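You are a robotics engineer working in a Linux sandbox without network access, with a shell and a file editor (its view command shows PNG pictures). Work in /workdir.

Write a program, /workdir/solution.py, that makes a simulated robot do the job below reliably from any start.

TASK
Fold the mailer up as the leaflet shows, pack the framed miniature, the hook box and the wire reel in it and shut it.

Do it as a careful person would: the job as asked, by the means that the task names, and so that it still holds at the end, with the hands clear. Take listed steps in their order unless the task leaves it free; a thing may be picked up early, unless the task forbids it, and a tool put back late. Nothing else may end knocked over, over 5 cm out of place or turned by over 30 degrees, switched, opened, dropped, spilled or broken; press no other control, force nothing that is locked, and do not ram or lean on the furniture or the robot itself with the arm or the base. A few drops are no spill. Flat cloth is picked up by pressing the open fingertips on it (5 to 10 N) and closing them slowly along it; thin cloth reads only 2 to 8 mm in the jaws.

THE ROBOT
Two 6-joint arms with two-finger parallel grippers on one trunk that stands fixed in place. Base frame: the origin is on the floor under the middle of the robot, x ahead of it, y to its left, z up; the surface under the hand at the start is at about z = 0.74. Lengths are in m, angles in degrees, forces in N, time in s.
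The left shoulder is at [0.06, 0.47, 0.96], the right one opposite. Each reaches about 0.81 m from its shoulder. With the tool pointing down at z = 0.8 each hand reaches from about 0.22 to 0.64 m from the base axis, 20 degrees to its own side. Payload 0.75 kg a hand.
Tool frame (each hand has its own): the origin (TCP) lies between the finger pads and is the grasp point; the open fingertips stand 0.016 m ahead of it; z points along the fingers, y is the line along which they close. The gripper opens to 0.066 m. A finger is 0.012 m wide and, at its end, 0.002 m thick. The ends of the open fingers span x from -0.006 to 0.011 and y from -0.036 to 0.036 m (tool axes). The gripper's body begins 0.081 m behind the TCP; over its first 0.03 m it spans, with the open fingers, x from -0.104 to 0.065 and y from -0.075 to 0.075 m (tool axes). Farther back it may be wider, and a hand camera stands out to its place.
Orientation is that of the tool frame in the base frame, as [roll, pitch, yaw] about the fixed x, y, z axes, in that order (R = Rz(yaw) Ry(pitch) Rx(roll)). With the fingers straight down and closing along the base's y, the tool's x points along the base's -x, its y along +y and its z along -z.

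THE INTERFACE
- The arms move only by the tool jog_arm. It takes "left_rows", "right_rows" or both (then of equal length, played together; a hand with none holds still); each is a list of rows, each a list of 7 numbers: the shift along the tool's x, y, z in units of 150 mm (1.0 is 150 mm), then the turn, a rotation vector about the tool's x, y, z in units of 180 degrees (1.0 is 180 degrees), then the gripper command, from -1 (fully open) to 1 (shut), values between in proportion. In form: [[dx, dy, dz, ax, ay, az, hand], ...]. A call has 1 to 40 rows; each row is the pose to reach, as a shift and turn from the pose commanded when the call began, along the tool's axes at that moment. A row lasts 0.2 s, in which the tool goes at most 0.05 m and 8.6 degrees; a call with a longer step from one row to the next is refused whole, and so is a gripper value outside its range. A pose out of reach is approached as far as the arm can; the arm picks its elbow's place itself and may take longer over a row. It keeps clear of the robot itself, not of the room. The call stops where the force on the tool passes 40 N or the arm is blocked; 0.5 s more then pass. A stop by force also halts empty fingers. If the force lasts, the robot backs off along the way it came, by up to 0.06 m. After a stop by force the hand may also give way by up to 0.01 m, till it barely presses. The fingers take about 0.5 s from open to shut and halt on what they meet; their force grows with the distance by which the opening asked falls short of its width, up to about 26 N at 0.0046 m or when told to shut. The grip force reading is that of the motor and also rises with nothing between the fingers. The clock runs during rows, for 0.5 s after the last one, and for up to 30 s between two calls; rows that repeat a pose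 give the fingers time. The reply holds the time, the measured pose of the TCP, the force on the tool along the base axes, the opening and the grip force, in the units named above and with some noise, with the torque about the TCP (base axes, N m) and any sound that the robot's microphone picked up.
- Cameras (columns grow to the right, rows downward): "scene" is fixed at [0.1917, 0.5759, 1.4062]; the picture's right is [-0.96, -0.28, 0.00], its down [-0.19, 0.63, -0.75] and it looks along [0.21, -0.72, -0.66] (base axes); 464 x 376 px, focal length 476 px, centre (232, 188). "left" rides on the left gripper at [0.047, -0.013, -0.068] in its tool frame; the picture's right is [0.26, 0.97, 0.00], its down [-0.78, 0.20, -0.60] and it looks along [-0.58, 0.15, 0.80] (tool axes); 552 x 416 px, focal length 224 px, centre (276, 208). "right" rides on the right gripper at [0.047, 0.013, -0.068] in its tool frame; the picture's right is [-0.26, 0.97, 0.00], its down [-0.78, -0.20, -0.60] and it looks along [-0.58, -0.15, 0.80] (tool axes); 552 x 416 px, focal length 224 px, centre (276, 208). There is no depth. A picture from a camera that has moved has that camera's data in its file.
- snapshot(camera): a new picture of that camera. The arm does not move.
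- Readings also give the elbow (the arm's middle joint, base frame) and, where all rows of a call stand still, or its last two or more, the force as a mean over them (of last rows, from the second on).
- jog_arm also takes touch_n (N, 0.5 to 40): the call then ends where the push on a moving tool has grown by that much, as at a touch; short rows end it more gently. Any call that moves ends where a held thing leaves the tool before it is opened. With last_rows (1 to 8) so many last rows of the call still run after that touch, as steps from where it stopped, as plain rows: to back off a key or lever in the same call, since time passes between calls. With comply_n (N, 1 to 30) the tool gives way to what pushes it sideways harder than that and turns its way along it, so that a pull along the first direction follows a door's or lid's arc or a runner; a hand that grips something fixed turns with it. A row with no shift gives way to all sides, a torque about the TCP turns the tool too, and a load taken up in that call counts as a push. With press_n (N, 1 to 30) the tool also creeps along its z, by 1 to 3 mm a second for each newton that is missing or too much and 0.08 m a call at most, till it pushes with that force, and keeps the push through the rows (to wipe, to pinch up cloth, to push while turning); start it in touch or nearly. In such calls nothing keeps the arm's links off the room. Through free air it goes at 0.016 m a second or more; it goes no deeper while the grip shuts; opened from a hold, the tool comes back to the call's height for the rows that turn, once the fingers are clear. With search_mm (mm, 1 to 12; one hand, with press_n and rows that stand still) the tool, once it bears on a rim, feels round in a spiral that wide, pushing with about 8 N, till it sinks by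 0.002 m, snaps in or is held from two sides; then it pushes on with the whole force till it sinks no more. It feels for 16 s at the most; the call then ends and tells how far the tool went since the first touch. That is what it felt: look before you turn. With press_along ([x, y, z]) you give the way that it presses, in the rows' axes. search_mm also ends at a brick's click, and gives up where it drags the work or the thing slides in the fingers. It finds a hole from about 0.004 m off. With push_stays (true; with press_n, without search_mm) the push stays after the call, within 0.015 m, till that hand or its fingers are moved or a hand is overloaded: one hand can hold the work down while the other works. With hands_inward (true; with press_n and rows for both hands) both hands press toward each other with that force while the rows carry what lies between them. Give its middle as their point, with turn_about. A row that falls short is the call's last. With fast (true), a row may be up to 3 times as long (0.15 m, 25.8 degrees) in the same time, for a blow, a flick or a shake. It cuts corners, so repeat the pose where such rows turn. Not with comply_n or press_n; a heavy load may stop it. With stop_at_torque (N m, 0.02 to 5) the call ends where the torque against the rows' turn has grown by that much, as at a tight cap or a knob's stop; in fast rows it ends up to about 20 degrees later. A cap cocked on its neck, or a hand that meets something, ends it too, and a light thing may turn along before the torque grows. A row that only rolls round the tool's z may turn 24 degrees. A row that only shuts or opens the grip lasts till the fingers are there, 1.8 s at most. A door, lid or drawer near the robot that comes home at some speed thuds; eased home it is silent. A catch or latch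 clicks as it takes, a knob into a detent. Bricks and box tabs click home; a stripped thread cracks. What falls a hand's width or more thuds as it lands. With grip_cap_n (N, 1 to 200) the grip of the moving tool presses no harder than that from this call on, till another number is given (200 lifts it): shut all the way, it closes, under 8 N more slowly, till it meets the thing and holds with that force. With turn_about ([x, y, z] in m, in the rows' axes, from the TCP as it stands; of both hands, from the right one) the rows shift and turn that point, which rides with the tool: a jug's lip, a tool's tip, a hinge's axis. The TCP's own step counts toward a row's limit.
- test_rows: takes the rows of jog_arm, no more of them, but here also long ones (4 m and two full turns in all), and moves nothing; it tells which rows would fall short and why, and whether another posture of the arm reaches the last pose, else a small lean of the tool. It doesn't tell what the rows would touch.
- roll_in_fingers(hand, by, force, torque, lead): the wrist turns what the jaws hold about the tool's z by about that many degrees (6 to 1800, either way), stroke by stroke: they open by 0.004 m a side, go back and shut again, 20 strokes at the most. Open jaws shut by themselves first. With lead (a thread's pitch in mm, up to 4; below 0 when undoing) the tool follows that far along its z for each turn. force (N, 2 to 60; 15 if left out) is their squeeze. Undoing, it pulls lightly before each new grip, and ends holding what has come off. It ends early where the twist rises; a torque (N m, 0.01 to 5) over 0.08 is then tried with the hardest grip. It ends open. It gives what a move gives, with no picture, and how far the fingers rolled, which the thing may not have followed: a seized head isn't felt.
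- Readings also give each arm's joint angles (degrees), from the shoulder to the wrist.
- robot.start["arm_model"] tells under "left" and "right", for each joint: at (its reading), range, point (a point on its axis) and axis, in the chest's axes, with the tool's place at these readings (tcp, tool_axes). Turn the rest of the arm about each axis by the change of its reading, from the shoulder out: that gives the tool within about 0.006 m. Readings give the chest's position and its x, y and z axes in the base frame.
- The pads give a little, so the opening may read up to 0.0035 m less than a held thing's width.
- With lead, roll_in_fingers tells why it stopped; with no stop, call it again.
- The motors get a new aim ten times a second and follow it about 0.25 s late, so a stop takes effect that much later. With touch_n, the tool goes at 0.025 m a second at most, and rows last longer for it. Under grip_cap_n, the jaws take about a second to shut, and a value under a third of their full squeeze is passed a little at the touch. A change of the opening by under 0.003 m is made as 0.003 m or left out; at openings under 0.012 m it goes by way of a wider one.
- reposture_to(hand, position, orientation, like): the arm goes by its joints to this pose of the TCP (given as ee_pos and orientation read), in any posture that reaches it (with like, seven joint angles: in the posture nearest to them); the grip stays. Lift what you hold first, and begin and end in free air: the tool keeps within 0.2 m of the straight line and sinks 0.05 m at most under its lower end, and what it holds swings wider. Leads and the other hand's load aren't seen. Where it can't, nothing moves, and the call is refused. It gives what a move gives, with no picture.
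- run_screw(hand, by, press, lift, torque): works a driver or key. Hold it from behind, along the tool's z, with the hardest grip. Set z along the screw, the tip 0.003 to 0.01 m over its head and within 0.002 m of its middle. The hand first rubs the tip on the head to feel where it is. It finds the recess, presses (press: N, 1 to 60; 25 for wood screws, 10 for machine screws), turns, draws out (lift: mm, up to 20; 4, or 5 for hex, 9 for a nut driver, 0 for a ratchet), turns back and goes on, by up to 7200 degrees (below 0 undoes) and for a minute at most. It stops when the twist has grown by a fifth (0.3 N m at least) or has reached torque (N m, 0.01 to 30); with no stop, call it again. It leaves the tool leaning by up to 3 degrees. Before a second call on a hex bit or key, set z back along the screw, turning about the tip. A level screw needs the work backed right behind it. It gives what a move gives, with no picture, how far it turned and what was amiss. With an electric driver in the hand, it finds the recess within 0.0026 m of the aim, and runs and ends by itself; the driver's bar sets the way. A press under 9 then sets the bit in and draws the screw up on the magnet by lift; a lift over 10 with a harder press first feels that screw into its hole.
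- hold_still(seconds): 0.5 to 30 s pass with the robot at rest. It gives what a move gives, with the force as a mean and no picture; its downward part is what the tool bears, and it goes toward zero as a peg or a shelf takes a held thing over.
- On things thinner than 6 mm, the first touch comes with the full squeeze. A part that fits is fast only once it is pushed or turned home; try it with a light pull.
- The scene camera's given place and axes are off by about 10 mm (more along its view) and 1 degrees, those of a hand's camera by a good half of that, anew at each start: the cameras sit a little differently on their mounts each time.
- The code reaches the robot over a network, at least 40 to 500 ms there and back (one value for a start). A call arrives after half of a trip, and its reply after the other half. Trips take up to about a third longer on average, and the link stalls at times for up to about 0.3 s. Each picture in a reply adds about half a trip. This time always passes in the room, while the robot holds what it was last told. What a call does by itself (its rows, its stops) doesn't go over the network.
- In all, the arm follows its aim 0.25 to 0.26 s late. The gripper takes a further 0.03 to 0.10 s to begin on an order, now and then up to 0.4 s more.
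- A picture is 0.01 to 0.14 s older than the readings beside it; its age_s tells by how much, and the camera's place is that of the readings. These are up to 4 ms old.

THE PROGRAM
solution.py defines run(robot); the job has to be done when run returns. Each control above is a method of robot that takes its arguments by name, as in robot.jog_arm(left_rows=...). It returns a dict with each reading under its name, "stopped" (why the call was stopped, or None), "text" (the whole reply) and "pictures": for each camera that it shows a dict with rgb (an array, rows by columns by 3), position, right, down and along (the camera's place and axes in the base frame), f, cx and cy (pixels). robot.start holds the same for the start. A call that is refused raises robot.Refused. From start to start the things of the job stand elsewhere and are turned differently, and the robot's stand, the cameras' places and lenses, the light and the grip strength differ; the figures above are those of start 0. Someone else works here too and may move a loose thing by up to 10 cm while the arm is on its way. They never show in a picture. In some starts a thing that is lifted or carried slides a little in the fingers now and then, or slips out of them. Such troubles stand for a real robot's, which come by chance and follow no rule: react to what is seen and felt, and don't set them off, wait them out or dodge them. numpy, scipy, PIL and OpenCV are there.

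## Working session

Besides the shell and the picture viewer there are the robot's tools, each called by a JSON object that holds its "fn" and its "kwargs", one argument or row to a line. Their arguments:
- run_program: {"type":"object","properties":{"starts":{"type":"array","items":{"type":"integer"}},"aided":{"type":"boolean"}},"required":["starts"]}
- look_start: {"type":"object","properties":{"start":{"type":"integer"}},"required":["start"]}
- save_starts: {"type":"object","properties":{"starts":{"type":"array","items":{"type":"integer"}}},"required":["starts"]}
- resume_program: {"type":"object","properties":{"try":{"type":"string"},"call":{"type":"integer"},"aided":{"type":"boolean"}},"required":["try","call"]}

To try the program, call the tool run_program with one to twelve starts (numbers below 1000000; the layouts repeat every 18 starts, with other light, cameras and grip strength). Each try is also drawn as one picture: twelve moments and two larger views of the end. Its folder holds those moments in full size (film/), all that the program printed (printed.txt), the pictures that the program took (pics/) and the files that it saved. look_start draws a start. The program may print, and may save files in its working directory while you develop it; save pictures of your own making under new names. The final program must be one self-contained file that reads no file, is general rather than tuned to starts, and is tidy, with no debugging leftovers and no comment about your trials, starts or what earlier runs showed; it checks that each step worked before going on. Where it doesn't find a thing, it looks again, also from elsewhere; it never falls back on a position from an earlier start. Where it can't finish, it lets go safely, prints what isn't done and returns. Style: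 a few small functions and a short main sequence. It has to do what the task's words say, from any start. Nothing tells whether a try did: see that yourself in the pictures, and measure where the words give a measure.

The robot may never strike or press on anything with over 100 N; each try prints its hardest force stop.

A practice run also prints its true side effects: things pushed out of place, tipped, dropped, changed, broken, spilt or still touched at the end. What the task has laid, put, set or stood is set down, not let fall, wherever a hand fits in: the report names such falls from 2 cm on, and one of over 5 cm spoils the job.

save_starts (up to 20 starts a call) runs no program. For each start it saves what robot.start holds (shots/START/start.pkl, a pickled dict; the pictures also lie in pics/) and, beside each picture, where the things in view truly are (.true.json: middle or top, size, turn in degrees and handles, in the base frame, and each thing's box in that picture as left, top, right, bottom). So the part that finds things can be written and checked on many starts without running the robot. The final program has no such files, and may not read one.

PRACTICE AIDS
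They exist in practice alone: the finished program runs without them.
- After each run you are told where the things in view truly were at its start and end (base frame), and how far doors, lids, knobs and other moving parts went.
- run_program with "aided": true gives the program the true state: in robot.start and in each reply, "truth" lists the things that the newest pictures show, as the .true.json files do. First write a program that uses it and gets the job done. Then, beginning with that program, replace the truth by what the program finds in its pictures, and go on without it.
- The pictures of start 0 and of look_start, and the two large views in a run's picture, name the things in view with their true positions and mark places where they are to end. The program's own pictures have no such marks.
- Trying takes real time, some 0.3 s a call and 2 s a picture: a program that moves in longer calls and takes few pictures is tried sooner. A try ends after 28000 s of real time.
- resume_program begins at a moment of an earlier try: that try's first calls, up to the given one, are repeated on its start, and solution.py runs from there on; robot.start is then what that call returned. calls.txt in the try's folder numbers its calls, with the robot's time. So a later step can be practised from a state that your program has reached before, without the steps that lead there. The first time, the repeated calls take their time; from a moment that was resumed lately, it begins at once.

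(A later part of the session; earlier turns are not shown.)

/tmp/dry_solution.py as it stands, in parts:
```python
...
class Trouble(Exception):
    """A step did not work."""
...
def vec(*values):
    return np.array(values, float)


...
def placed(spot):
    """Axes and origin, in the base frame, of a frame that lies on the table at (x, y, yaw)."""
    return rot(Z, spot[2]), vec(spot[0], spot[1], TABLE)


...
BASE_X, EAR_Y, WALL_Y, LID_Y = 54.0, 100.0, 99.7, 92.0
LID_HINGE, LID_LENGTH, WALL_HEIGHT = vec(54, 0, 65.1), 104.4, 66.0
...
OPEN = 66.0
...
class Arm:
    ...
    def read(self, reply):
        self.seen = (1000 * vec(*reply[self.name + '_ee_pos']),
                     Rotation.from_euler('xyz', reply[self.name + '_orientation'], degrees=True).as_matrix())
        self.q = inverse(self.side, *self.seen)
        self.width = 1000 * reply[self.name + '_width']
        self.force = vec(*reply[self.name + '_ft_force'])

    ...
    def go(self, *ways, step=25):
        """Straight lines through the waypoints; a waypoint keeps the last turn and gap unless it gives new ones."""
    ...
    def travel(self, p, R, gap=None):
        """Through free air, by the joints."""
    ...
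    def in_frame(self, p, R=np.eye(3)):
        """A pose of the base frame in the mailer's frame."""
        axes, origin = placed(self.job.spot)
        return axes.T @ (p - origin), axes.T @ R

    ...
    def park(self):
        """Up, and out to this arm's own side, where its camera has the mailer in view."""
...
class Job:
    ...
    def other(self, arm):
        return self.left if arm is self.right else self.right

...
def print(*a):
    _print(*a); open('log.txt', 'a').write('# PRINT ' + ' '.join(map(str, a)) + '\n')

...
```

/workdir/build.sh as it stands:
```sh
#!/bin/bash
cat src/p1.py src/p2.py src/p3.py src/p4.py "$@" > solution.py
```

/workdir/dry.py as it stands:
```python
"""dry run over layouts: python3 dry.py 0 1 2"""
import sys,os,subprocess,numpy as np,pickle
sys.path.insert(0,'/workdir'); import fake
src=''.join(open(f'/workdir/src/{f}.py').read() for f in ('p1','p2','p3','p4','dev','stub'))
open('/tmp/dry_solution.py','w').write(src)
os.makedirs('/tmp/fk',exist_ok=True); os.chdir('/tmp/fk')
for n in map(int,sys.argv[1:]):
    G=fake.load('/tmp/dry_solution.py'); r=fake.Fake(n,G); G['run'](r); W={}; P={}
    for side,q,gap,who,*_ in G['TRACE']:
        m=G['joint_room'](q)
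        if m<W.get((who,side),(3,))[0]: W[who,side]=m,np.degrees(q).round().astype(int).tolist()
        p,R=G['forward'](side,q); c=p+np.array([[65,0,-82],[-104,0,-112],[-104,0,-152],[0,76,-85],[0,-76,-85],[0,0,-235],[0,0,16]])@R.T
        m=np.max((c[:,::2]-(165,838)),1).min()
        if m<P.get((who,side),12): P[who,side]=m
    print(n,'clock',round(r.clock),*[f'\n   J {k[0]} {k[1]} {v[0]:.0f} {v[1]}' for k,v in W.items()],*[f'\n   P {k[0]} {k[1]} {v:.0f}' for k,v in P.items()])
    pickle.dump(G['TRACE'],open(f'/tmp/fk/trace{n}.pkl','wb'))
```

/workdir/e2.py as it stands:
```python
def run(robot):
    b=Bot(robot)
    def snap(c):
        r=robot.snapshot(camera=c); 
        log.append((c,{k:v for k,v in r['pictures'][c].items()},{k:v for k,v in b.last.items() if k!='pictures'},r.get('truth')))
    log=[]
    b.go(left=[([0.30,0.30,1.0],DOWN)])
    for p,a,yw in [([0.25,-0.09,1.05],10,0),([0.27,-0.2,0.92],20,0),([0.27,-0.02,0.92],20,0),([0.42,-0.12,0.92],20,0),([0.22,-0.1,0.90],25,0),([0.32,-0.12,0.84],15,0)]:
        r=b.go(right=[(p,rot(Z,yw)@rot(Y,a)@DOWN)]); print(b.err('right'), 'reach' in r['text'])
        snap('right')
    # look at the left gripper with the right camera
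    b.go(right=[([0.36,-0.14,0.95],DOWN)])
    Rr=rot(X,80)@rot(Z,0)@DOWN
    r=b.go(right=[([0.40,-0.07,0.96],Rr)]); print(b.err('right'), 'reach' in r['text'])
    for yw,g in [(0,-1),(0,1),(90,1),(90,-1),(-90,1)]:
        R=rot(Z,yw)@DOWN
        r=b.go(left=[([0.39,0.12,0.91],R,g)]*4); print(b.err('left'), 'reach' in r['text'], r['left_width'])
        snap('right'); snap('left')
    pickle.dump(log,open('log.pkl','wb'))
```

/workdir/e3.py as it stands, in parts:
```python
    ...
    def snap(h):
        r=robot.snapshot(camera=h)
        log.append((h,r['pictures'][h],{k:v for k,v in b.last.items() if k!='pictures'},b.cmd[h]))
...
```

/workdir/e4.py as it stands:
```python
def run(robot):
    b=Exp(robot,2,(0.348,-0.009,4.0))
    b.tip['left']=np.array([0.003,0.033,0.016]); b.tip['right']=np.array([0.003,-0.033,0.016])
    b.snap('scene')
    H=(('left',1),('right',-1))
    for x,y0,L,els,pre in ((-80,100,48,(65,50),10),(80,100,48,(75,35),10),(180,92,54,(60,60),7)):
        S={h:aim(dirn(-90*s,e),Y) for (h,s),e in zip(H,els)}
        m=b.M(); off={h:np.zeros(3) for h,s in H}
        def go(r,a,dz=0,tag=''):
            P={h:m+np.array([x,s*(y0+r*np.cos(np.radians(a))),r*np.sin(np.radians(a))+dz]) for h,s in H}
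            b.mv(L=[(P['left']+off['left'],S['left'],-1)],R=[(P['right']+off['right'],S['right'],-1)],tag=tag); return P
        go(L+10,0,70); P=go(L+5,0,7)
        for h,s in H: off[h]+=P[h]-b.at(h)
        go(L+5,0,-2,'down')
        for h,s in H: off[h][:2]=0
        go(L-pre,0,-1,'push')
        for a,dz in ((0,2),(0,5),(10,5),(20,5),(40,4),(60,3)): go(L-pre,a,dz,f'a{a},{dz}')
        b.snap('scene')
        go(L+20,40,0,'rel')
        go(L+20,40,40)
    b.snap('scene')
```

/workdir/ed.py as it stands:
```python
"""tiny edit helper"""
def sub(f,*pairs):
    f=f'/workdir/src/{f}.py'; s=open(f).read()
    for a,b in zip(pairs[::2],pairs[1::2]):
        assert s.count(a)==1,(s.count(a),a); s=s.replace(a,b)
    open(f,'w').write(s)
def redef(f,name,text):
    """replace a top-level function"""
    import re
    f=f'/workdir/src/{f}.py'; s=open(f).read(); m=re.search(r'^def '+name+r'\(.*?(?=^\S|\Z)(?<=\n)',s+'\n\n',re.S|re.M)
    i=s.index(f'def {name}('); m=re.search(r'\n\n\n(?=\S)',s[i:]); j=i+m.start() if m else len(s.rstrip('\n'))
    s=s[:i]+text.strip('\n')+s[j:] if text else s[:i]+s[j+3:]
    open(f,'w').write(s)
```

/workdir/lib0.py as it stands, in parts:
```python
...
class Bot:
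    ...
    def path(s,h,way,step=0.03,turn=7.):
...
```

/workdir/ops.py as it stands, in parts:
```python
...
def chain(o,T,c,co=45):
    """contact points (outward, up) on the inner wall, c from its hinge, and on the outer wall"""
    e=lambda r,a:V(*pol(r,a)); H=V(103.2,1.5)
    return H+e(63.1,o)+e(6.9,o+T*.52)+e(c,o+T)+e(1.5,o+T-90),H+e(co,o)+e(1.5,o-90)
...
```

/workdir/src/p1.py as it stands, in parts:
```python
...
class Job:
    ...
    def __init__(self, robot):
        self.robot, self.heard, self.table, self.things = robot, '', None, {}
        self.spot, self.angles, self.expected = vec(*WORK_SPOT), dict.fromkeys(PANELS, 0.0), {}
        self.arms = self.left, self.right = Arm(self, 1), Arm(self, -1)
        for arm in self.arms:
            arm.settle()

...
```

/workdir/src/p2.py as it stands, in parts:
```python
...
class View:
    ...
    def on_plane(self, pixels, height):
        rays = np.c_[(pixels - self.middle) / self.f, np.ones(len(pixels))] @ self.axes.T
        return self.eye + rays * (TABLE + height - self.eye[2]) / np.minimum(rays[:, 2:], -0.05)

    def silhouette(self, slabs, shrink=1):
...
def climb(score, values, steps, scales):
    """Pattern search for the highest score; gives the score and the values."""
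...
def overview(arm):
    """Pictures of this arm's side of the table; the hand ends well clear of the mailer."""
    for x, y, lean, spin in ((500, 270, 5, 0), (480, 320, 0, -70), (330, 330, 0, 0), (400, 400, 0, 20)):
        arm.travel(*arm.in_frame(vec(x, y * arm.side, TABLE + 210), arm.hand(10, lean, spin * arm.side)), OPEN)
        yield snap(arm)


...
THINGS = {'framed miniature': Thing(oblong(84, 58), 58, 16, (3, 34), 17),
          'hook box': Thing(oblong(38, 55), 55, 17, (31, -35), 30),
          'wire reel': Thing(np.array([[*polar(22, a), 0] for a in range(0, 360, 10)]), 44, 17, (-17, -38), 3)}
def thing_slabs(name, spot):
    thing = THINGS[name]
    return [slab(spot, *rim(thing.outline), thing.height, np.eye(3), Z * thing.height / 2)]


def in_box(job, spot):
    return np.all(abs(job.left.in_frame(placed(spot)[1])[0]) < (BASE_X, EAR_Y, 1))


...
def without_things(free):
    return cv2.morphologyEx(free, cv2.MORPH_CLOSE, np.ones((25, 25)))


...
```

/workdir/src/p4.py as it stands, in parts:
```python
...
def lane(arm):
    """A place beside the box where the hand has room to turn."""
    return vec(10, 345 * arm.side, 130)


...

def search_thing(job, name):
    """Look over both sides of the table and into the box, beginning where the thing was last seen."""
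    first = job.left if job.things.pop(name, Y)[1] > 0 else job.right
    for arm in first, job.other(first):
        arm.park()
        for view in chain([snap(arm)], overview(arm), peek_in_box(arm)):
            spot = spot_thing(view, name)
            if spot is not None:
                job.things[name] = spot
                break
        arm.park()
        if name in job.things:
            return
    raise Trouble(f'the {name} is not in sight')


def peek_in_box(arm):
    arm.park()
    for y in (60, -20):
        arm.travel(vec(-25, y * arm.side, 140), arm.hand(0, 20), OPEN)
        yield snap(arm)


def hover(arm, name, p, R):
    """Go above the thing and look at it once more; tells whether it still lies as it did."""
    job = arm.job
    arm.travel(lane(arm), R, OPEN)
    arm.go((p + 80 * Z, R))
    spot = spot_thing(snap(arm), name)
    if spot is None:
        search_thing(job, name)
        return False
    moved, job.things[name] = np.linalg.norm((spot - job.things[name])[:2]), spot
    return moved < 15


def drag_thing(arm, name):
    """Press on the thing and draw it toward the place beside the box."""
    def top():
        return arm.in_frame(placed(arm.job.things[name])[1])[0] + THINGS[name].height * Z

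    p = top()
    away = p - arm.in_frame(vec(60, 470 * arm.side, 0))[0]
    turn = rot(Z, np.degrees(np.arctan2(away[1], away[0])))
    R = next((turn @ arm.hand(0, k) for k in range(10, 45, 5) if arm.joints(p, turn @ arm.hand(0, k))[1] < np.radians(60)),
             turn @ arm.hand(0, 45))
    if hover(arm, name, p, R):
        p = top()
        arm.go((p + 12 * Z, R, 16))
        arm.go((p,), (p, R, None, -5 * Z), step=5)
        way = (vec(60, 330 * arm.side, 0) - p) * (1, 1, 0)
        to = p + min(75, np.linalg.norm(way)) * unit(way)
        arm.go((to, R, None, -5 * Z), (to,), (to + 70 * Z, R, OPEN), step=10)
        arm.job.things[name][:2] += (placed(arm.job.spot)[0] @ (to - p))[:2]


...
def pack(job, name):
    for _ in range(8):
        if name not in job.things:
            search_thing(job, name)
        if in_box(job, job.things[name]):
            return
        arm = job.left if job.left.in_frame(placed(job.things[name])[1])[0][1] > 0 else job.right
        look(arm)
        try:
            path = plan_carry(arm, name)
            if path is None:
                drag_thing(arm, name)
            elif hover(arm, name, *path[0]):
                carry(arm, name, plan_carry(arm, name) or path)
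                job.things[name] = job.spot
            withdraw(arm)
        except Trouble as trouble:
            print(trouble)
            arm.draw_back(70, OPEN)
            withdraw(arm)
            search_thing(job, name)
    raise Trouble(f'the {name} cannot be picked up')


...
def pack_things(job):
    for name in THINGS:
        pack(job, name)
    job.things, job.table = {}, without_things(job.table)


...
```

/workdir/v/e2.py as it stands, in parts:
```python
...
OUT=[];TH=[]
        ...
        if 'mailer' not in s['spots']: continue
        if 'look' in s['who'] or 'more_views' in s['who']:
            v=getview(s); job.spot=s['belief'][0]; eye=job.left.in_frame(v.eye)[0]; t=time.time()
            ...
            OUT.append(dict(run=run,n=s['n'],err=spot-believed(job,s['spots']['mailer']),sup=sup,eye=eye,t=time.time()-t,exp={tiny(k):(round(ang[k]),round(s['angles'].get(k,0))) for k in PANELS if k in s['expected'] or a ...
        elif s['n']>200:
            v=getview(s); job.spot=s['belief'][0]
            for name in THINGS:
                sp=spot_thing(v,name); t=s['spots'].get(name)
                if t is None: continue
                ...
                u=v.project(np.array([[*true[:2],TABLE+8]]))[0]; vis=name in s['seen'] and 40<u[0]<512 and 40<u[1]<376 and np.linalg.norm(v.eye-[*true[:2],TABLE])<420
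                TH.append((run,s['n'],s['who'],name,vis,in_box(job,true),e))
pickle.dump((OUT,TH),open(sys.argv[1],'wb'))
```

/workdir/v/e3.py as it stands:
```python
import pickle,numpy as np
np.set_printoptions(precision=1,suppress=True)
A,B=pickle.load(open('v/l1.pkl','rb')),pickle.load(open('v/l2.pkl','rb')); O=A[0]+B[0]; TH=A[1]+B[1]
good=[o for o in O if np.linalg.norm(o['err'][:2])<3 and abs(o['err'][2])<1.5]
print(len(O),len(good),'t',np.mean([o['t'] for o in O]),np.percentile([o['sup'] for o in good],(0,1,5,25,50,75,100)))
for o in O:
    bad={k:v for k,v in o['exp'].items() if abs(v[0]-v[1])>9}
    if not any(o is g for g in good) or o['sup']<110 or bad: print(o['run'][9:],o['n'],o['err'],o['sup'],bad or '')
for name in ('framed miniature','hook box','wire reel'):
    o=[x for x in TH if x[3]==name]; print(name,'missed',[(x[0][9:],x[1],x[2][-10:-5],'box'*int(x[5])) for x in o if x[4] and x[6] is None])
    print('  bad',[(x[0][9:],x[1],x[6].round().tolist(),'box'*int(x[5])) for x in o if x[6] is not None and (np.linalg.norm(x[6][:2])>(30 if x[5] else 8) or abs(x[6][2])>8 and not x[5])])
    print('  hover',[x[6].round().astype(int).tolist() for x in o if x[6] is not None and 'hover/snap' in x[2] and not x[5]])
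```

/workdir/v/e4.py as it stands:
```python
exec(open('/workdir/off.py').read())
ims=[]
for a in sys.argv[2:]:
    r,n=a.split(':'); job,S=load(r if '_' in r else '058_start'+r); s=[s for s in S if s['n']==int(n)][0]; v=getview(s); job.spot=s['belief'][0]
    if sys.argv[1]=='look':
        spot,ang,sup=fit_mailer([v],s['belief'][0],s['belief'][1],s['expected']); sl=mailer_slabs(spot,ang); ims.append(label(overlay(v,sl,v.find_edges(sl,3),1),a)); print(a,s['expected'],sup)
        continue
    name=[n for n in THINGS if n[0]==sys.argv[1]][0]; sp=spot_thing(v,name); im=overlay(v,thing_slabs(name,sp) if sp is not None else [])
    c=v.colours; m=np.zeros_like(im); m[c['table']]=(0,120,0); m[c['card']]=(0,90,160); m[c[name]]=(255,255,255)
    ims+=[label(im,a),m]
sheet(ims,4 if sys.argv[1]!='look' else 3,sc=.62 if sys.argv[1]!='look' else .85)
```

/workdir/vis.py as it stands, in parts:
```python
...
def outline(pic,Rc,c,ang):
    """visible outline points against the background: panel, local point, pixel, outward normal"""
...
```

View /workdir/v/a.png

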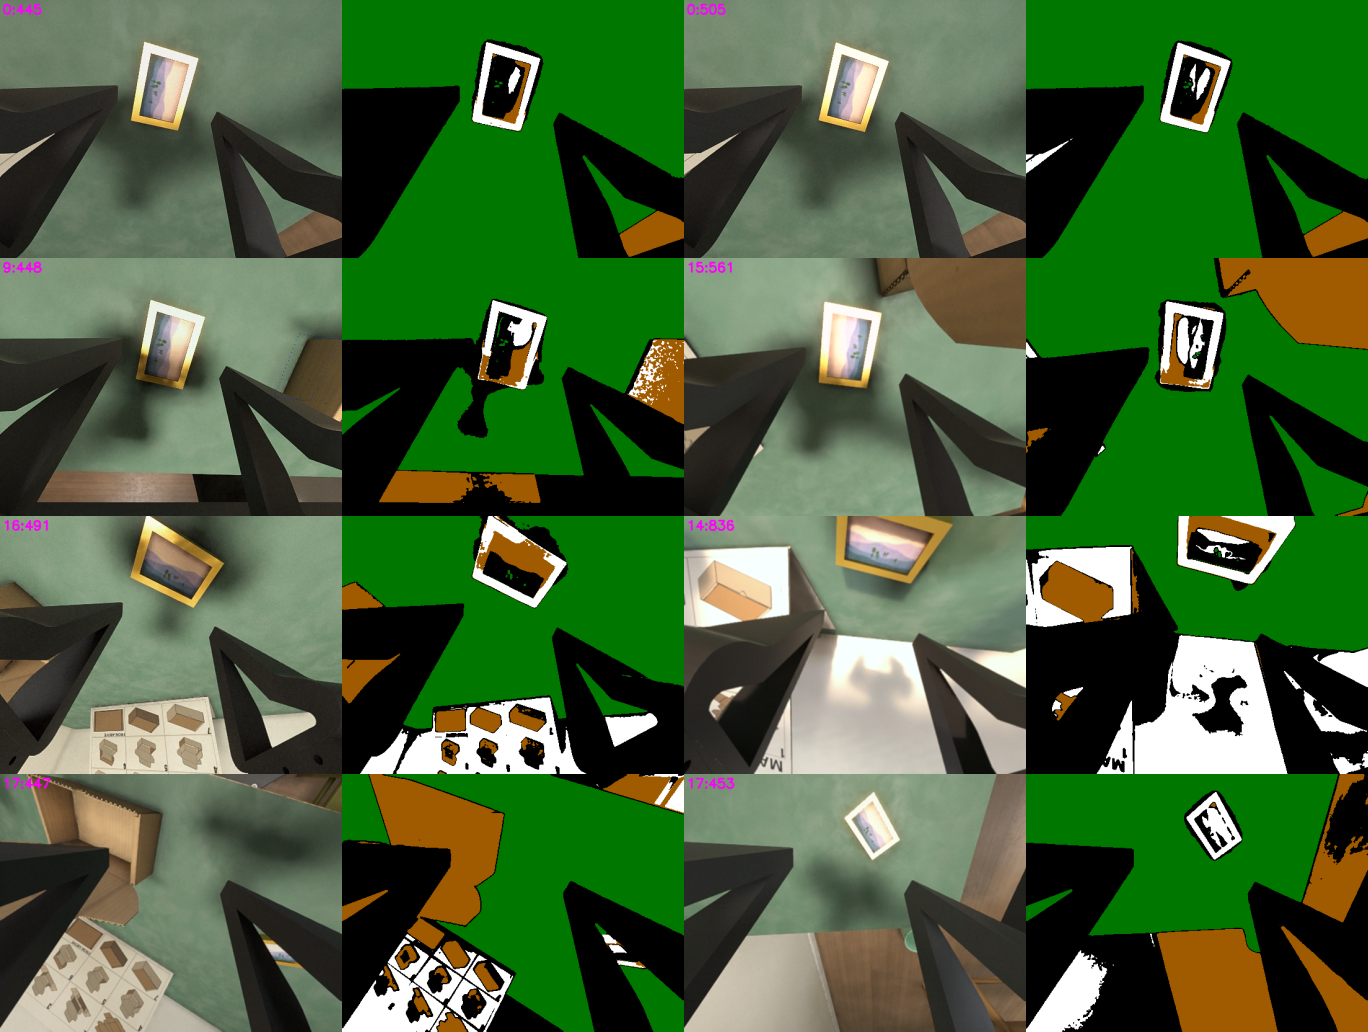

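```bash
cd /workdir && python3 - <<'E'
from ed import *
redef('p2','spot_thing','''
def patches(view, name):
    """The outlines of the largest patches of a thing's colour."""
    mask = cv2.morphologyEx(np.uint8(view.colours[name]), cv2.MORPH_CLOSE, np.ones((5, 5)))
    return sorted(cv2.findContours(mask, cv2.RETR_EXTERNAL, cv2.CHAIN_APPROX_NONE)[0], key=len)[-8:]


def spot_thing(view, name):
    """Where the thing lies on the table, if this picture shows all of it."""
    thing, colours, found = THINGS[name], view.colours, []
    for patch in patches(view, name):
        points = view.on_plane(patch[:, 0], thing.height)
        middle, size, yaw = cv2.minAreaRect(points[:, :2].astype('f4'))
        share = size[0] * size[1] / cv2.contourArea(thing.outline[:, :2].astype('f4'))
        if not 0.3 < share < 2.5 or np.linalg.norm(points[0] - view.eye) > 450:
            continue
        hull = cv2.fillConvexPoly(np.uint8(colours[name]), cv2.convexHull(patch), 1) > 0
        votes = np.select([hull, colours['dark'], colours['table']], [1, 0, -1], 0.2).astype('f4')
        score, spot = max((climb(lambda spot: np.sum(votes * view.silhouette(thing_slabs(name, spot))), vec(*middle, yaw + turn),
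                                 vec(1, 1, 2), (4, 2, 1, 0.5)) for turn in (0, 90)), key=lambda r: r[0])
        inside = view.silhouette(thing_slabs(name, spot))
        ring = cv2.dilate(inside, np.ones((21, 21))) > cv2.dilate(inside, np.ones((11, 11)))
        if not inside[[0, -1]].any() and not inside[:, [0, -1]].any() and colours['table'][ring].mean() > 0.5:
            found.append((score / inside.sum(), spot))
    match, spot = max(found, key=lambda r: r[0], default=(0, None))
    return spot if match >= 0.6 else None


def seen_in_box(view, name):
    """Whether the thing's colour shows through the box's opening."""
    pixels = np.argwhere(cv2.erode(np.uint8(view.colours[name]), np.ones((3, 3))))[:, ::-1]
    axes, origin = placed(view.arm.job.spot)
    places = np.array([(view.on_plane(pixels, height) - origin) @ axes for height in (20, WALL_HEIGHT)])
    return np.all(abs(places) < (BASE_X, LID_Y, 99), (0, 2)).sum() > 40
''')
redef('p2','in_box','')
redef('p4','search_thing','''
def search_thing(job, name):
    """Look over both sides of the table, beginning where the thing was last seen, and then into the box."""
    first = job.left if job.things.pop(name, Y)[1] > 0 else job.right
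    for arm in first, job.other(first):
        arm.park()
        spots = (spot_thing(view, name) for view in chain([snap(arm)], overview(arm)))
        spot = next((spot for spot in spots if spot is not None), None)
        arm.park()
        if spot is not None:
            job.things[name] = spot
            return
    seen = any(seen_in_box(view, name) for view in peek_in_box(first))
    first.park()
    if not seen:
        raise Trouble(f'the {name} is not in sight')
    job.packed.add(name)
''')
sub('p4', "def peek_in_box(arm):\n    arm.park()\n", "def peek_in_box(arm):\n",
 '''def hover(arm, name, p, R):
    """Go above the thing and look at it once more; tells whether it still lies as it did."""
    job = arm.job
    arm.travel(lane(arm), R, OPEN)
    arm.go((p + 80 * Z, R))
''', '''def hover(arm, name, p, R):
    """Go to a pose above the thing and look at it once more; tells whether it still lies as it did."""
    job = arm.job
    arm.travel(lane(arm), R, OPEN)
    arm.go((p, R))
''', "    if hover(arm, name, p, R):\n", "    if hover(arm, name, p - 85 * R[:, 2], R):\n",
 "elif hover(arm, name, *path[0]):", "elif hover(arm, name, path[0][0] + 80 * Z, path[0][1]):",
 """        if name not in job.things:
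            search_thing(job, name)
        if in_box(job, job.things[name]):
            return
""", """        if name not in job.things and name not in job.packed:
            search_thing(job, name)
        if name in job.packed:
            return
""", "                job.things[name] = job.spot\n", "                job.packed.add(name)\n",
 "    job.things, job.table = {}, without_things(job.table)\n", "    job.things, job.table = {}, without_things(job.table)\n")
sub('p1', "self.robot, self.heard, self.table, self.things = robot, '', None, {}", "self.robot, self.heard, self.table, self.things, self.packed = robot, '', None, {}, set()")
s=open('v/e2.py').read().replace("in_box(job,true)","bool(np.all(abs(job.left.in_frame(placed(true)[1])[0])<(54,100,1)))")
s=s.replace("        if 'look' in s['who'] or","        if LOOKS and ('look' in s['who'] or").replace("'more_views' in s['who']:","'more_views' in s['who']):").replace("elif s['n']>200:","elif 'look' not in s['who'] and 'more_views' not in s['who']:").replace("OUT=[];","import os; LOOKS=not os.environ.get('NL'); OUT=[];")
open('v/e2.py','w').write(s)
s=open('v/e3.py').read().replace("print(len(O)","if O: print(len(O)").replace("if x[4] and x[6] is None]","if x[4] and x[6] is None and not x[5]],'of',sum(x[4] and not x[5] for x in o)").replace("x[2][-10:-5],'box'*int(x[5]))","x[2].split('/')[-2][:2])")
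open('v/e3.py','w').write(s)
E
export OMP_NUM_THREADS=1 OPENBLAS_NUM_THREADS=1 NL=1; time (python3 v/e2.py v/l1.pkl 058_start{0,2,4,14} & python3 v/e2.py v/l2.pkl 058_start{9,15,16,17}; wait); python3 v/e3.py | cut -c1-900
```

```text
framed miniature missed [('0', 68, 'ov'), ('2', 29, 'su'), ('2', 32, 'su'), ('2', 62, 'ov'), ('14', 836, 'ho'), ('14', 963, 'ho'), ('14', 1064, 'ho'), ('9', 32, 'su'), ('15', 17, 'su'), ('15', 29, 'su'), ('15', 32, 'su'), ('15', 35, 'su'), ('15', 86, 'su'), ('15', 89, 'su'), ('15', 110, 'su'), ('16', 491, 'ho'), ('16', 523, 'se'), ('17', 447, 'se'), ('17', 510, 'se'), ('17', 573, 'se')] of 125
  bad [('4', 195, [267.0, -488.0, -72.0], ''), ('14', 29, [-180.0, -204.0, 64.0], ''), ('17', 62, [-6.0, 5.0, 2.0], ''), ('17', 68, [-6.0, 6.0, 0.0], ''), ('17', 101, [-106.0, -238.0, 49.0], ''), ('17', 459, [-7.0, 6.0, 0.0], ''), ('17', 516, [-6.0, 6.0, 1.0], ''), ('17', 579, [-6.0, 6.0, 1.0], ''), ('17', 585, [-6.0, 6.0, 2.0], '')]
  hover [[-2, 3, 1], [-2, 3, 0], [-2, 2, 1], [-2, 2, 1], [-2, 2, 1], [0, 0, -1], [0, 0, -1], [0, 1, 0], [1, 0, 1], [0, 1, 0], [1, -1, -1], [0, 0, -1], [0, -1, -1], [1, -1, -1], [1, -1, -1], [1, -1, -1], [2, 0, 0], [0, -1, 1], [2, 0, -1], [0, -1, -1], [1, 0, 0], [0, -1, 0], [2, 1, 0], [0, -1, -1], [1, 0, 0], [1, 1, -1], [2, 1, 1], [0, 0, 0], [1, 0, -1], [1, 0, -1]]
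hook box missed [('0', 29, 'su'), ('0', 83, 'su'), ('0', 86, 'su'), ('0', 89, 'su'), ('2', 77, 'su'), ('4', 8, 'ov'), ('4', 126, 'ov'), ('14', 11, 'ov'), ('14', 83, 'su'), ('14', 89, 'su'), ('15', 56, 'su'), ('15', 77, 'su'), ('15', 80, 'su'), ('16', 53, 'su'), ('16', 83, 'su'), ('16', 86, 'su'), ('16', 89, 'su'), ('16', 101, 'su'), ('17', 8, 'ov'), ('17', 479, 'ov'), ('17', 543, 'ov'), ('17', 606, 'ov')] of 81
  bad [('0', 50, [2.0, -2.0, -9.0], ''), ('9', 41, [-6.0, 1.0, -10.0], '')]
  hover [[3, 2, 1], [2, 2, 1], [1, 3, 0], [-3, -1, 0], [-3, 0, 0], [-2, 2, 0], [1, 1, 1]]
wire reel missed [('0', 29, 'su'), ('0', 38, 'su'), ('0', 83, 'su'), ('0', 86, 'su'), ('0', 89, 'su'), ('4', 74, 'su'), ('4', 77, 'su'), ('4', 192, 'su'), ('4', 195, 'su'), ('4', 310, 'su'), ('4', 313, 'su'), ('14', 5, 'ov'), ('14', 83, 'su'), ('9', 53, 'su'), ('9', 83, 'su'), ('9', 86, 'su'), ('9', 92, 'su'), ('9', 494, 'ho'), ('15', 38, 'su'), ('15', 50, 'su'), ('15', 53, 'su'), ('15', 83, 'su'), ('15', 86, 'su'), ('15', 92, 'su'), ('16', 8, 'ov'), ('17', 71, 'su'), ('17', 86, 'su')] of 106
  bad []
  hover [[1, 2, 0], [3, 3, 0], [0, 2, 0], [-3, -1, 0], [-2, 0, 0], [1, 2, 0], [0, 1, 0]]
real	0m34.525s
user	1m1.600s
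sys	0m0.449s
```

```bash
cd /workdir && python3 v/e4.py f 4:195 14:29 17:101 0:68 2:62 15:32 && cp v/a.png v/b.png && python3 v/e4.py w 9:494 16:8 14:5 0:38 && python3 -c "
import cv2,numpy as np
cv2.imwrite('v/a.png',np.vstack([cv2.imread('v/b.png'),cv2.imread('v/a.png')]))"
```

```text
(no output)
```

View /workdir/v/a.png

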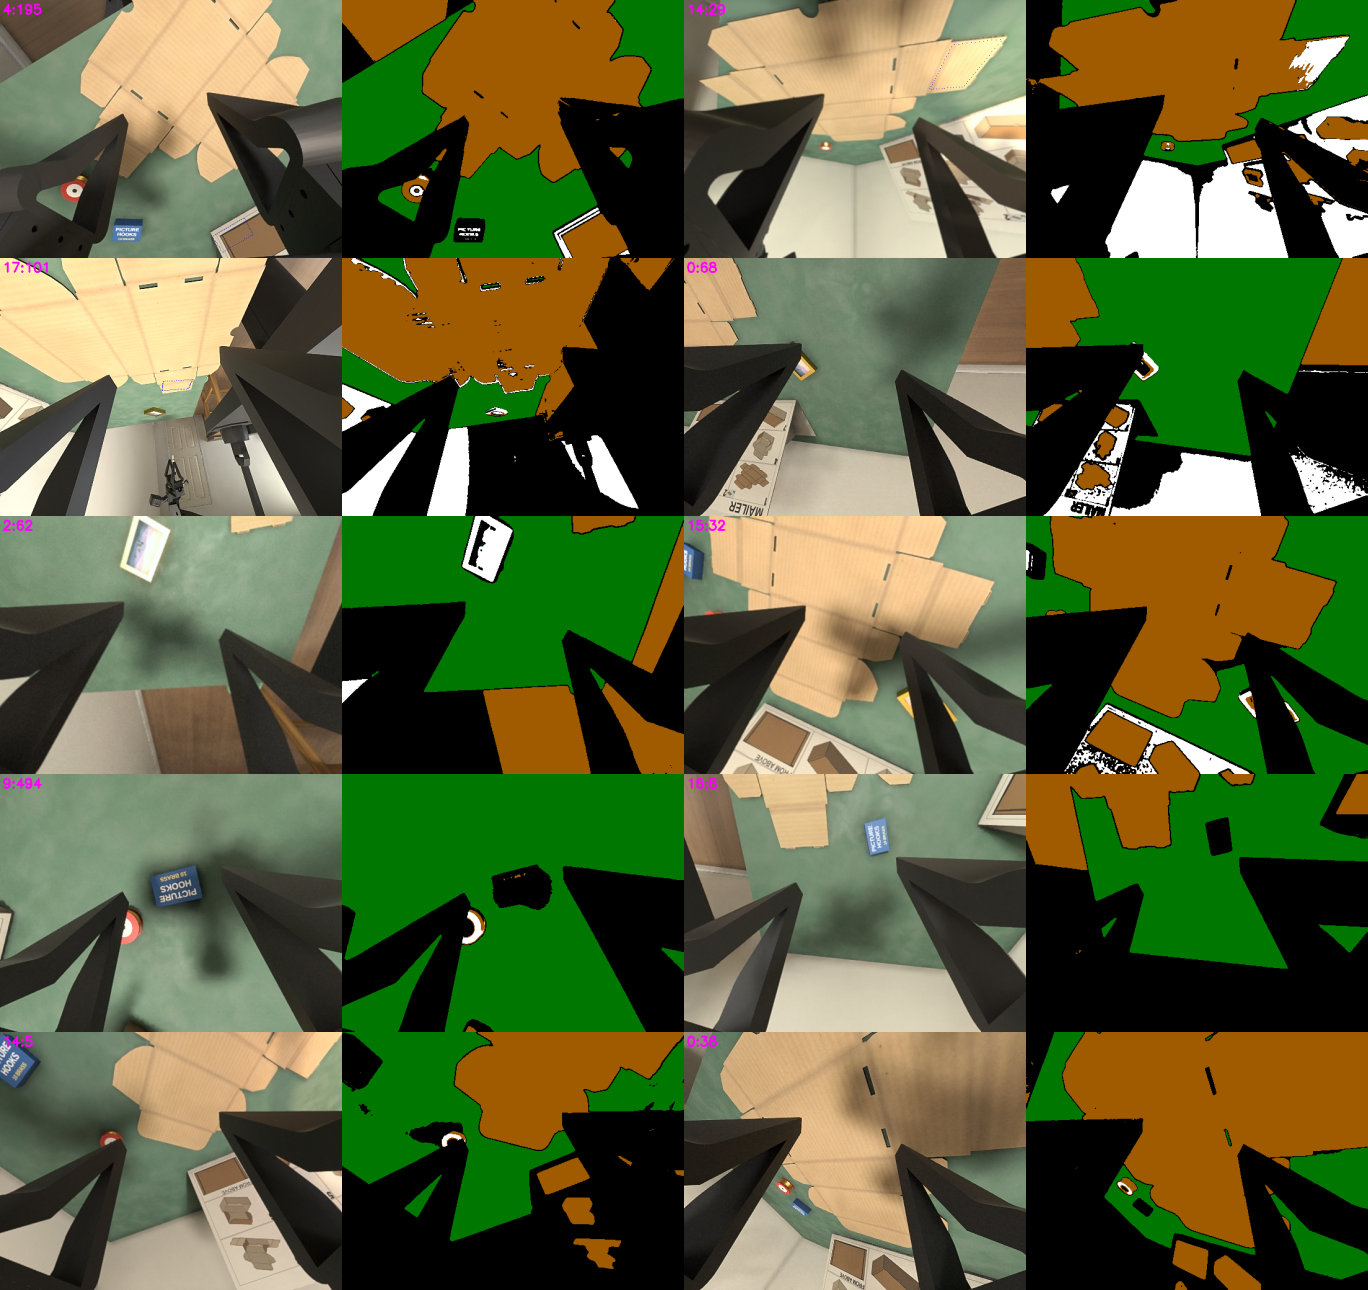

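```bash
cd /workdir && python3 - <<'E'
from ed import *
sub('p2', """        if not inside[[0, -1]].any() and not inside[:, [0, -1]].any() and colours['table'][ring].mean() > 0.5:
""", """        bare, dark = colours['table'][ring].mean(), colours['dark'][ring].mean()
        if not inside[[0, -1]].any() and not inside[:, [0, -1]].any() and bare > max(0.45, 0.75 - dark):
""")
E
export OMP_NUM_THREADS=1 OPENBLAS_NUM_THREADS=1 NL=1; (python3 v/e2.py v/l1.pkl 058_start{0,2,4,14} & python3 v/e2.py v/l2.pkl 058_start{9,15,16,17}; wait); python3 v/e3.py | cut -c1-500 | grep -v hover; python3 dry.py 3 | cut -c1-200; ./build.sh src/dev.py
```

```text
framed miniature missed [('0', 68, 'ov'), ('2', 29, 'su'), ('2', 32, 'su'), ('2', 62, 'ov'), ('14', 836, 'ho'), ('14', 963, 'ho'), ('14', 1064, 'ho'), ('9', 32, 'su'), ('15', 17, 'su'), ('15', 29, 'su'), ('15', 32, 'su'), ('15', 35, 'su'), ('15', 86, 'su'), ('15', 89, 'su'), ('15', 110, 'su'), ('15', 561, 'ho'), ('16', 491, 'ho'), ('16', 523, 'se'), ('17', 447, 'se'), ('17', 510, 'se'), ('17', 573, 'se')] of 125
  bad [('17', 62, [-6.0, 5.0, 2.0], ''), ('17', 68, [-6.0, 6.0, 0.0], ''), ('17', 459, [-7.0, 6.0, 0.0], ''), ('17', 516, [-6.0, 6.0, 1.0], ''), ('17', 579, [-6.0, 6.0, 1.0], ''), ('17', 585, [-6.0, 6.0, 2.0], '')]
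hook box missed [('0', 29, 'su'), ('0', 83, 'su'), ('0', 86, 'su'), ('0', 89, 'su'), ('2', 77, 'su'), ('4', 8, 'ov'), ('4', 126, 'ov'), ('14', 11, 'ov'), ('14', 83, 'su'), ('14', 89, 'su'), ('15', 56, 'su'), ('15', 77, 'su'), ('15', 80, 'su'), ('16', 53, 'su'), ('16', 83, 'su'), ('16', 86, 'su'), ('16', 89, 'su'), ('16', 101, 'su'), ('17', 8, 'ov'), ('17', 479, 'ov'), ('17', 543, 'ov'), ('17', 606, 'ov')] of 81
  bad [('9', 41, [-6.0, 1.0, -10.0], '')]
wire reel missed [('0', 29, 'su'), ('0', 38, 'su'), ('0', 83, 'su'), ('0', 86, 'su'), ('0', 89, 'su'), ('4', 74, 'su'), ('4', 77, 'su'), ('4', 192, 'su'), ('4', 195, 'su'), ('4', 310, 'su'), ('4', 313, 'su'), ('14', 5, 'ov'), ('14', 83, 'su'), ('9', 53, 'su'), ('9', 83, 'su'), ('9', 86, 'su'), ('9', 92, 'su'), ('9', 494, 'ho'), ('15', 38, 'su'), ('15', 50, 'su'), ('15', 53, 'su'), ('15', 83, 'su'), ('15', 86, 'su'), ('15', 92, 'su'), ('16', 8, 'ov'), ('17', 71, 'su'), ('17', 86, 'su')] of 106
  bad []
3 clock 1198
```

```bash
cd /workdir && python3 - <<'E'
from ed import *
sub('p2', """        bare, dark = colours['table'][ring].mean(), colours['dark'][ring].mean()
        if not inside[[0, -1]].any() and not inside[:, [0, -1]].any() and bare > max(0.45, 0.75 - dark):
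""", """        alone = colours['table'][ring].mean() > 0.4 and (colours['card'] | colours[name])[ring].mean() < 0.2
        if alone and not inside[[0, -1]].any() and not inside[:, [0, -1]].any():
""")
E
export OMP_NUM_THREADS=1 OPENBLAS_NUM_THREADS=1 NL=1; (python3 v/e2.py v/l1.pkl 058_start{0,2,4,14} & python3 v/e2.py v/l2.pkl 058_start{9,15,16,17}; wait); python3 v/e3.py | sed -E "s/\('[0-9]+', [0-9]+, 'su'\),? ?//g" | cut -c1-500 | grep -v hover; ./build.sh src/dev.py
```

```text
framed miniature missed [('0', 68, 'ov'), ('2', 62, 'ov'), ('14', 836, 'ho'), ('14', 963, 'ho'), ('14', 1064, 'ho'), ('16', 491, 'ho'), ('16', 523, 'se'), ('17', 447, 'se'), ('17', 510, 'se'), ('17', 573, 'se')] of 125
  bad [('17', 62, [-6.0, 5.0, 2.0], ''), ('17', 68, [-6.0, 6.0, 0.0], ''), ('17', 459, [-7.0, 6.0, 0.0], ''), ('17', 516, [-6.0, 6.0, 1.0], ''), ('17', 579, [-6.0, 6.0, 1.0], ''), ('17', 585, [-6.0, 6.0, 2.0], '')]
hook box missed [('4', 8, 'ov'), ('4', 126, 'ov'), ('14', 11, 'ov'), ('17', 8, 'ov'), ('17', 479, 'ov'), ('17', 543, 'ov'), ('17', 606, 'ov')] of 81
  bad [('9', 41, [-6.0, 1.0, -10.0], '')]
wire reel missed [('14', 5, 'ov'), ('9', 494, 'ho'), ('16', 8, 'ov'), ] of 106
  bad []
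```

{"fn": "run_program", "kwargs": {
  "starts": [0,1,3,4,5,7,10,11,12,14,16,17],
  "aided": true
}}

```text
start 0: the program ran to its end; ended at 1416 s after 723 calls; force stops 0; side effects: none; picture: runs/059_start0/film.png
truly, at the start (base frame, m): mailer middle [0.347, -0.091, 0.741], turned -91.0 degrees; framed miniature middle [0.506, 0.205, 0.748], turned 32.0 degrees; mailer inside top [0.351, -0.091, 0.743], turned -91.0 degrees; hook box middle [0.554, -0.313, 0.748], turned -148.0 degrees; wire reel middle [0.465, -0.297, 0.748], turned 95.0 degrees; mailer left outer wall middle [0.35, 0.044, 0.741], turned to -0.0 degrees (shut 90.0, open 0.0); mailer left wall top middle [0.35, 0.079, 0.741], turned to 0.0 degrees (shut 90.0, open 0.0); mailer left inner wall middle [0.351, 0.113, 0.741], turned to 0.0 degrees (shut 90.0, open 0.0); mailer left back ear middle [0.433, 0.031, 0.741], turned to 0.0 degrees (shut 90.0, open 0.0); mailer right back ear middle [0.428, -0.216, 0.741], turned to 0.0 degrees (shut 90.0, open 0.0); mailer left front ear middle [0.265, 0.035, 0.741], turned to -0.0 degrees (shut 90.0, open 0.0); mailer right wall top middle [0.343, -0.261, 0.741], turned to 0.0 degrees (shut 90.0, open 0.0); mailer right inner wall middle [0.342, -0.295, 0.741], turned to 0.0 degrees (shut 90.0, open 0.0); mailer right outer wall middle [0.343, -0.226, 0.741], turned to -0.0 degrees (shut 90.0, open 0.0); mailer right lid wing middle [0.514, -0.21, 0.741], turned to 0.0 degrees (shut 90.0, open 0.0); mailer back wall middle [0.432, -0.093, 0.741], turned to -0.0 degrees (shut 90.0, open 0.0)
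truly, at the end (base frame, m): mailer middle [0.381, -0.021, 0.741], turned -92.0 degrees; framed miniature middle [0.383, 0.012, 0.751], turned 179.0 degrees; mailer inside top [0.385, -0.021, 0.743], turned -92.0 degrees; hook box middle [0.407, -0.059, 0.751], turned -93.0 degrees; wire reel middle [0.362, -0.06, 0.751], turned 105.0 degrees; mailer left wall top middle [0.384, 0.079, 0.805], turned to 79.3 degrees (shut 90.0, open 0.0); mailer right wall top middle [0.378, -0.121, 0.805], turned to 79.1 degrees (shut 90.0, open 0.0); mailer left outer wall middle [0.384, 0.082, 0.773], turned to 89.7 degrees (shut 90.0, open 0.0); mailer right outer wall middle [0.378, -0.125, 0.773], turned to 89.7 degrees (shut 90.0, open 0.0); mailer left inner wall middle [0.384, 0.075, 0.775], turned to 99.9 degrees (shut 90.0, open 0.0); mailer right inner wall middle [0.378, -0.118, 0.775], turned to 100.1 degrees (shut 90.0, open 0.0); mailer left lid wing middle [0.384, 0.066, 0.78], turned to 102.3 degrees (shut 90.0, open 0.0); mailer right lid wing middle [0.379, -0.109, 0.78], turned to 100.2 degrees (shut 90.0, open 0.0); mailer right back ear middle [0.407, -0.122, 0.771], turned to 89.5 degrees (shut 90.0, open 0.0); mailer lid middle [0.381, -0.021, 0.802], turned to 91.3 degrees (shut 90.0, open 0.0); mailer front wall middle [0.326, -0.02, 0.773], turned to 89.3 degrees (shut 90.0, open 0.0)
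truly, parts that move: mailer left outer wall turns from 90 (shut) to 0 (open) degrees: -0 at the start, -0.1 to 90.5 on the way, 89.7 at the end; mailer left wall top turns from 90 (shut) to 0 (open) degrees: 0 at the start, 0 to 84.9 on the way, 79.3 at the end; mailer left inner wall turns from 90 (shut) to 0 (open) degrees: 0 at the start, 0 to 110.6 on the way, 99.9 at the end; mailer left back ear turns from 90 (shut) to 0 (open) degrees: 0 at the start, 0 to 153.8 on the way, 89.5 at the end; mailer right back ear turns from 90 (shut) to 0 (open) degrees: 0 at the start, 0 to 152.9 on the way, 89.5 at the end; mailer left front ear turns from 90 (shut) to 0 (open) degrees: -0 at the start, -16.2 to 149.5 on the way, 89.5 at the end; mailer right wall top turns from 90 (shut) to 0 (open) degrees: 0 at the start, -0.1 to 85.5 on the way, 79.1 at the end; mailer right inner wall turns from 90 (shut) to 0 (open) degrees: 0 at the start, 0 to 110.3 on the way, 100.1 at the end
9 TROUBLE the left wing panel is not bent far enough

start 1: the program ran to its end; ended at 1694 s after 710 calls; force stops 0; side effects: none; picture: runs/059_start1/film.png
truly, at the start (base frame, m): mailer middle [0.355, -0.106, 0.741], turned -110.0 degrees; framed miniature middle [0.609, 0.253, 0.748], turned 102.0 degrees; mailer inside top [0.359, -0.108, 0.743], turned -110.0 degrees; hook box middle [0.546, -0.343, 0.748], turned 56.0 degrees; wire reel middle [0.325, -0.419, 0.748], turned 32.0 degrees; mailer left front ear middle [0.318, 0.038, 0.741], turned to -0.0 degrees (shut 90.0, open 0.0); mailer left outer wall middle [0.401, 0.021, 0.741], turned to -0.0 degrees (shut 90.0, open 0.0); mailer left wall top middle [0.412, 0.053, 0.741], turned to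 0.0 degrees (shut 90.0, open 0.0); mailer left inner wall middle [0.424, 0.086, 0.741], turned to 0.0 degrees (shut 90.0, open 0.0); mailer front wall middle [0.275, -0.078, 0.741], turned to -0.0 degrees (shut 90.0, open 0.0); mailer left back ear middle [0.476, -0.018, 0.741], turned to 0.0 degrees (shut 90.0, open 0.0); mailer right lid wing middle [0.476, -0.272, 0.741], turned to 0.0 degrees (shut 90.0, open 0.0); mailer back wall middle [0.436, -0.135, 0.741], turned to -0.0 degrees (shut 90.0, open 0.0); mailer right back ear middle [0.393, -0.251, 0.741], turned to 0.0 degrees (shut 90.0, open 0.0); mailer left lid wing middle [0.554, -0.055, 0.741], turned to 0.0 degrees (shut 90.0, open 0.0); mailer right wall top middle [0.298, -0.266, 0.741], turned to 0.0 degrees (shut 90.0, open 0.0)
truly, at the end (base frame, m): mailer middle [0.362, -0.013, 0.741], turned -90.0 degrees; framed miniature middle [0.366, 0.022, 0.751], turned -179.0 degrees; mailer inside top [0.366, -0.013, 0.743], turned -90.0 degrees; hook box middle [0.395, -0.049, 0.751], turned 90.0 degrees; wire reel middle [0.348, -0.052, 0.751], turned 39.0 degrees; mailer right wall top middle [0.362, -0.113, 0.805], turned to 83.6 degrees (shut 90.0, open 0.0); mailer left wall top middle [0.362, 0.087, 0.805], turned to 79.7 degrees (shut 90.0, open 0.0); mailer right outer wall middle [0.362, -0.117, 0.773], turned to 89.6 degrees (shut 90.0, open 0.0); mailer left outer wall middle [0.362, 0.09, 0.773], turned to 89.6 degrees (shut 90.0, open 0.0); mailer right inner wall middle [0.362, -0.11, 0.774], turned to 95.7 degrees (shut 90.0, open 0.0); mailer left inner wall middle [0.362, 0.083, 0.775], turned to 99.5 degrees (shut 90.0, open 0.0); mailer right lid wing middle [0.363, -0.101,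 0.78], turned to 101.0 degrees (shut 90.0, open 0.0); mailer left lid wing middle [0.363, 0.075, 0.78], turned to 100.7 degrees (shut 90.0, open 0.0); mailer lid middle [0.363, -0.013, 0.802], turned to 91.3 degrees (shut 90.0, open 0.0); mailer front wall middle [0.308, -0.013, 0.773], turned to 89.3 degrees (shut 90.0, open 0.0); mailer tuck flap middle [0.311, -0.013, 0.772], turned to 88.3 degrees (shut 90.0, open 0.0)
truly, parts that move: mailer left front ear turns from 90 (shut) to 0 (open) degrees: -0 at the start, -18.2 to 152.5 on the way, 89.5 at the end; mailer left outer wall turns from 90 (shut) to 0 (open) degrees: -0 at the start, -0.1 to 90.6 on the way, 89.6 at the end; mailer left wall top turns from 90 (shut) to 0 (open) degrees: 0 at the start, -0.1 to 90.5 on the way, 79.7 at the end; mailer left inner wall turns from 90 (shut) to 0 (open) degrees: 0 at the start, -0.1 to 110.7 on the way, 99.5 at the end; mailer front wall turns from 90 (shut) to 0 (open) degrees: -0 at the start, -0 to 143.1 on the way, 89.3 at the end; mailer left back ear turns from 90 (shut) to 0 (open) degrees: 0 at the start, 0 to 154.2 on the way, 89.5 at the end; mailer right lid wing turns from 90 (shut) to 0 (open) degrees: 0 at the start, 0 to 170.8 on the way, 101 at the end; mailer back wall turns from 90 (shut) to 0 (open) degrees: -0 at the start, -0 to 92.5 on the way, 91 at the end

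start 3: the program crashed; ended at 23 s after 14 calls; force stops 0; side effects: none; picture: runs/059_start3/film.png
truly, at the start (base frame, m): mailer middle [0.351, -0.139, 0.741], turned -87.0 degrees; framed miniature middle [0.48, 0.224, 0.748], turned 70.0 degrees; mailer inside top [0.355, -0.139, 0.743], turned -87.0 degrees; hook box middle [0.345, -0.463, 0.748], turned 5.0 degrees; wire reel middle [0.267, -0.407, 0.748], turned 126.0 degrees; mailer right inner wall middle [0.36, -0.343, 0.741], turned to 0.0 degrees (shut 90.0, open 0.0); mailer right wall top middle [0.359, -0.309, 0.741], turned to 0.0 degrees (shut 90.0, open 0.0); mailer left front ear middle [0.261, -0.019, 0.741], turned to -0.0 degrees (shut 90.0, open 0.0); mailer left outer wall middle [0.345, -0.004, 0.741], turned to -0.0 degrees (shut 90.0, open 0.0); mailer left wall top middle [0.343, 0.031, 0.741], turned to 0.0 degrees (shut 90.0, open 0.0); mailer right outer wall middle [0.357, -0.274, 0.741], turned to -0.0 degrees (shut 90.0, open 0.0); mailer left inner wall middle [0.341, 0.065, 0.741], turned to 0.0 degrees (shut 90.0, open 0.0); mailer right front ear middle [0.273, -0.267, 0.741], turned to -0.0 degrees (shut 90.0, open 0.0); mailer left back ear middle [0.429, -0.011, 0.741], turned to 0.0 degrees (shut 90.0, open 0.0); mailer front wall middle [0.266, -0.143, 0.741], turned to 0.0 degrees (shut 90.0, open 0.0); mailer right back ear middle [0.441, -0.259, 0.741], turned to 0.0 degrees (shut 90.0, open 0.0)
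truly, at the end (base frame, m): mailer middle [0.351, -0.139, 0.741], turned -87.0 degrees; framed miniature middle [0.48, 0.224, 0.748], turned 70.0 degrees; mailer inside top [0.355, -0.139, 0.743], turned -87.0 degrees; hook box middle [0.345, -0.463, 0.748], turned 5.0 degrees; mailer right inner wall middle [0.36, -0.343, 0.741], turned to 0.0 degrees (shut 90.0, open 0.0); mailer right wall top middle [0.359, -0.309, 0.741], turned to 0.0 degrees (shut 90.0, open 0.0); mailer right outer wall middle [0.357, -0.274, 0.741], turned to -0.0 degrees (shut 90.0, open 0.0); mailer right back ear middle [0.441, -0.259, 0.741], turned to 0.0 degrees (shut 90.0, open 0.0); mailer right front ear middle [0.273, -0.267, 0.741], turned to -0.0 degrees (shut 90.0, open 0.0); mailer right lid wing middle [0.526, -0.246, 0.741], turned to 0.0 degrees (shut 90.0, open 0.0); mailer left front ear middle [0.261, -0.019, 0.741], turned to -0.0 degrees (shut 90.0, open 0.0); mailer left outer wall middle [0.345, -0.004, 0.741], turned to -0.0 degrees (shut 90.0, open 0.0); mailer left wall top middle [0.343, 0.031, 0.741], turned to 0.0 degrees (shut 90.0, open 0.0); mailer left inner wall middle [0.341, 0.065, 0.741], turned to 0.0 degrees (shut 90.0, open 0.0); mailer back wall middle [0.436, -0.135, 0.741], turned to -0.0 degrees (shut 90.0, open 0.0); mailer left back ear middle [0.429, -0.011, 0.741], turned to 0.0 degrees (shut 90.0, open 0.0)
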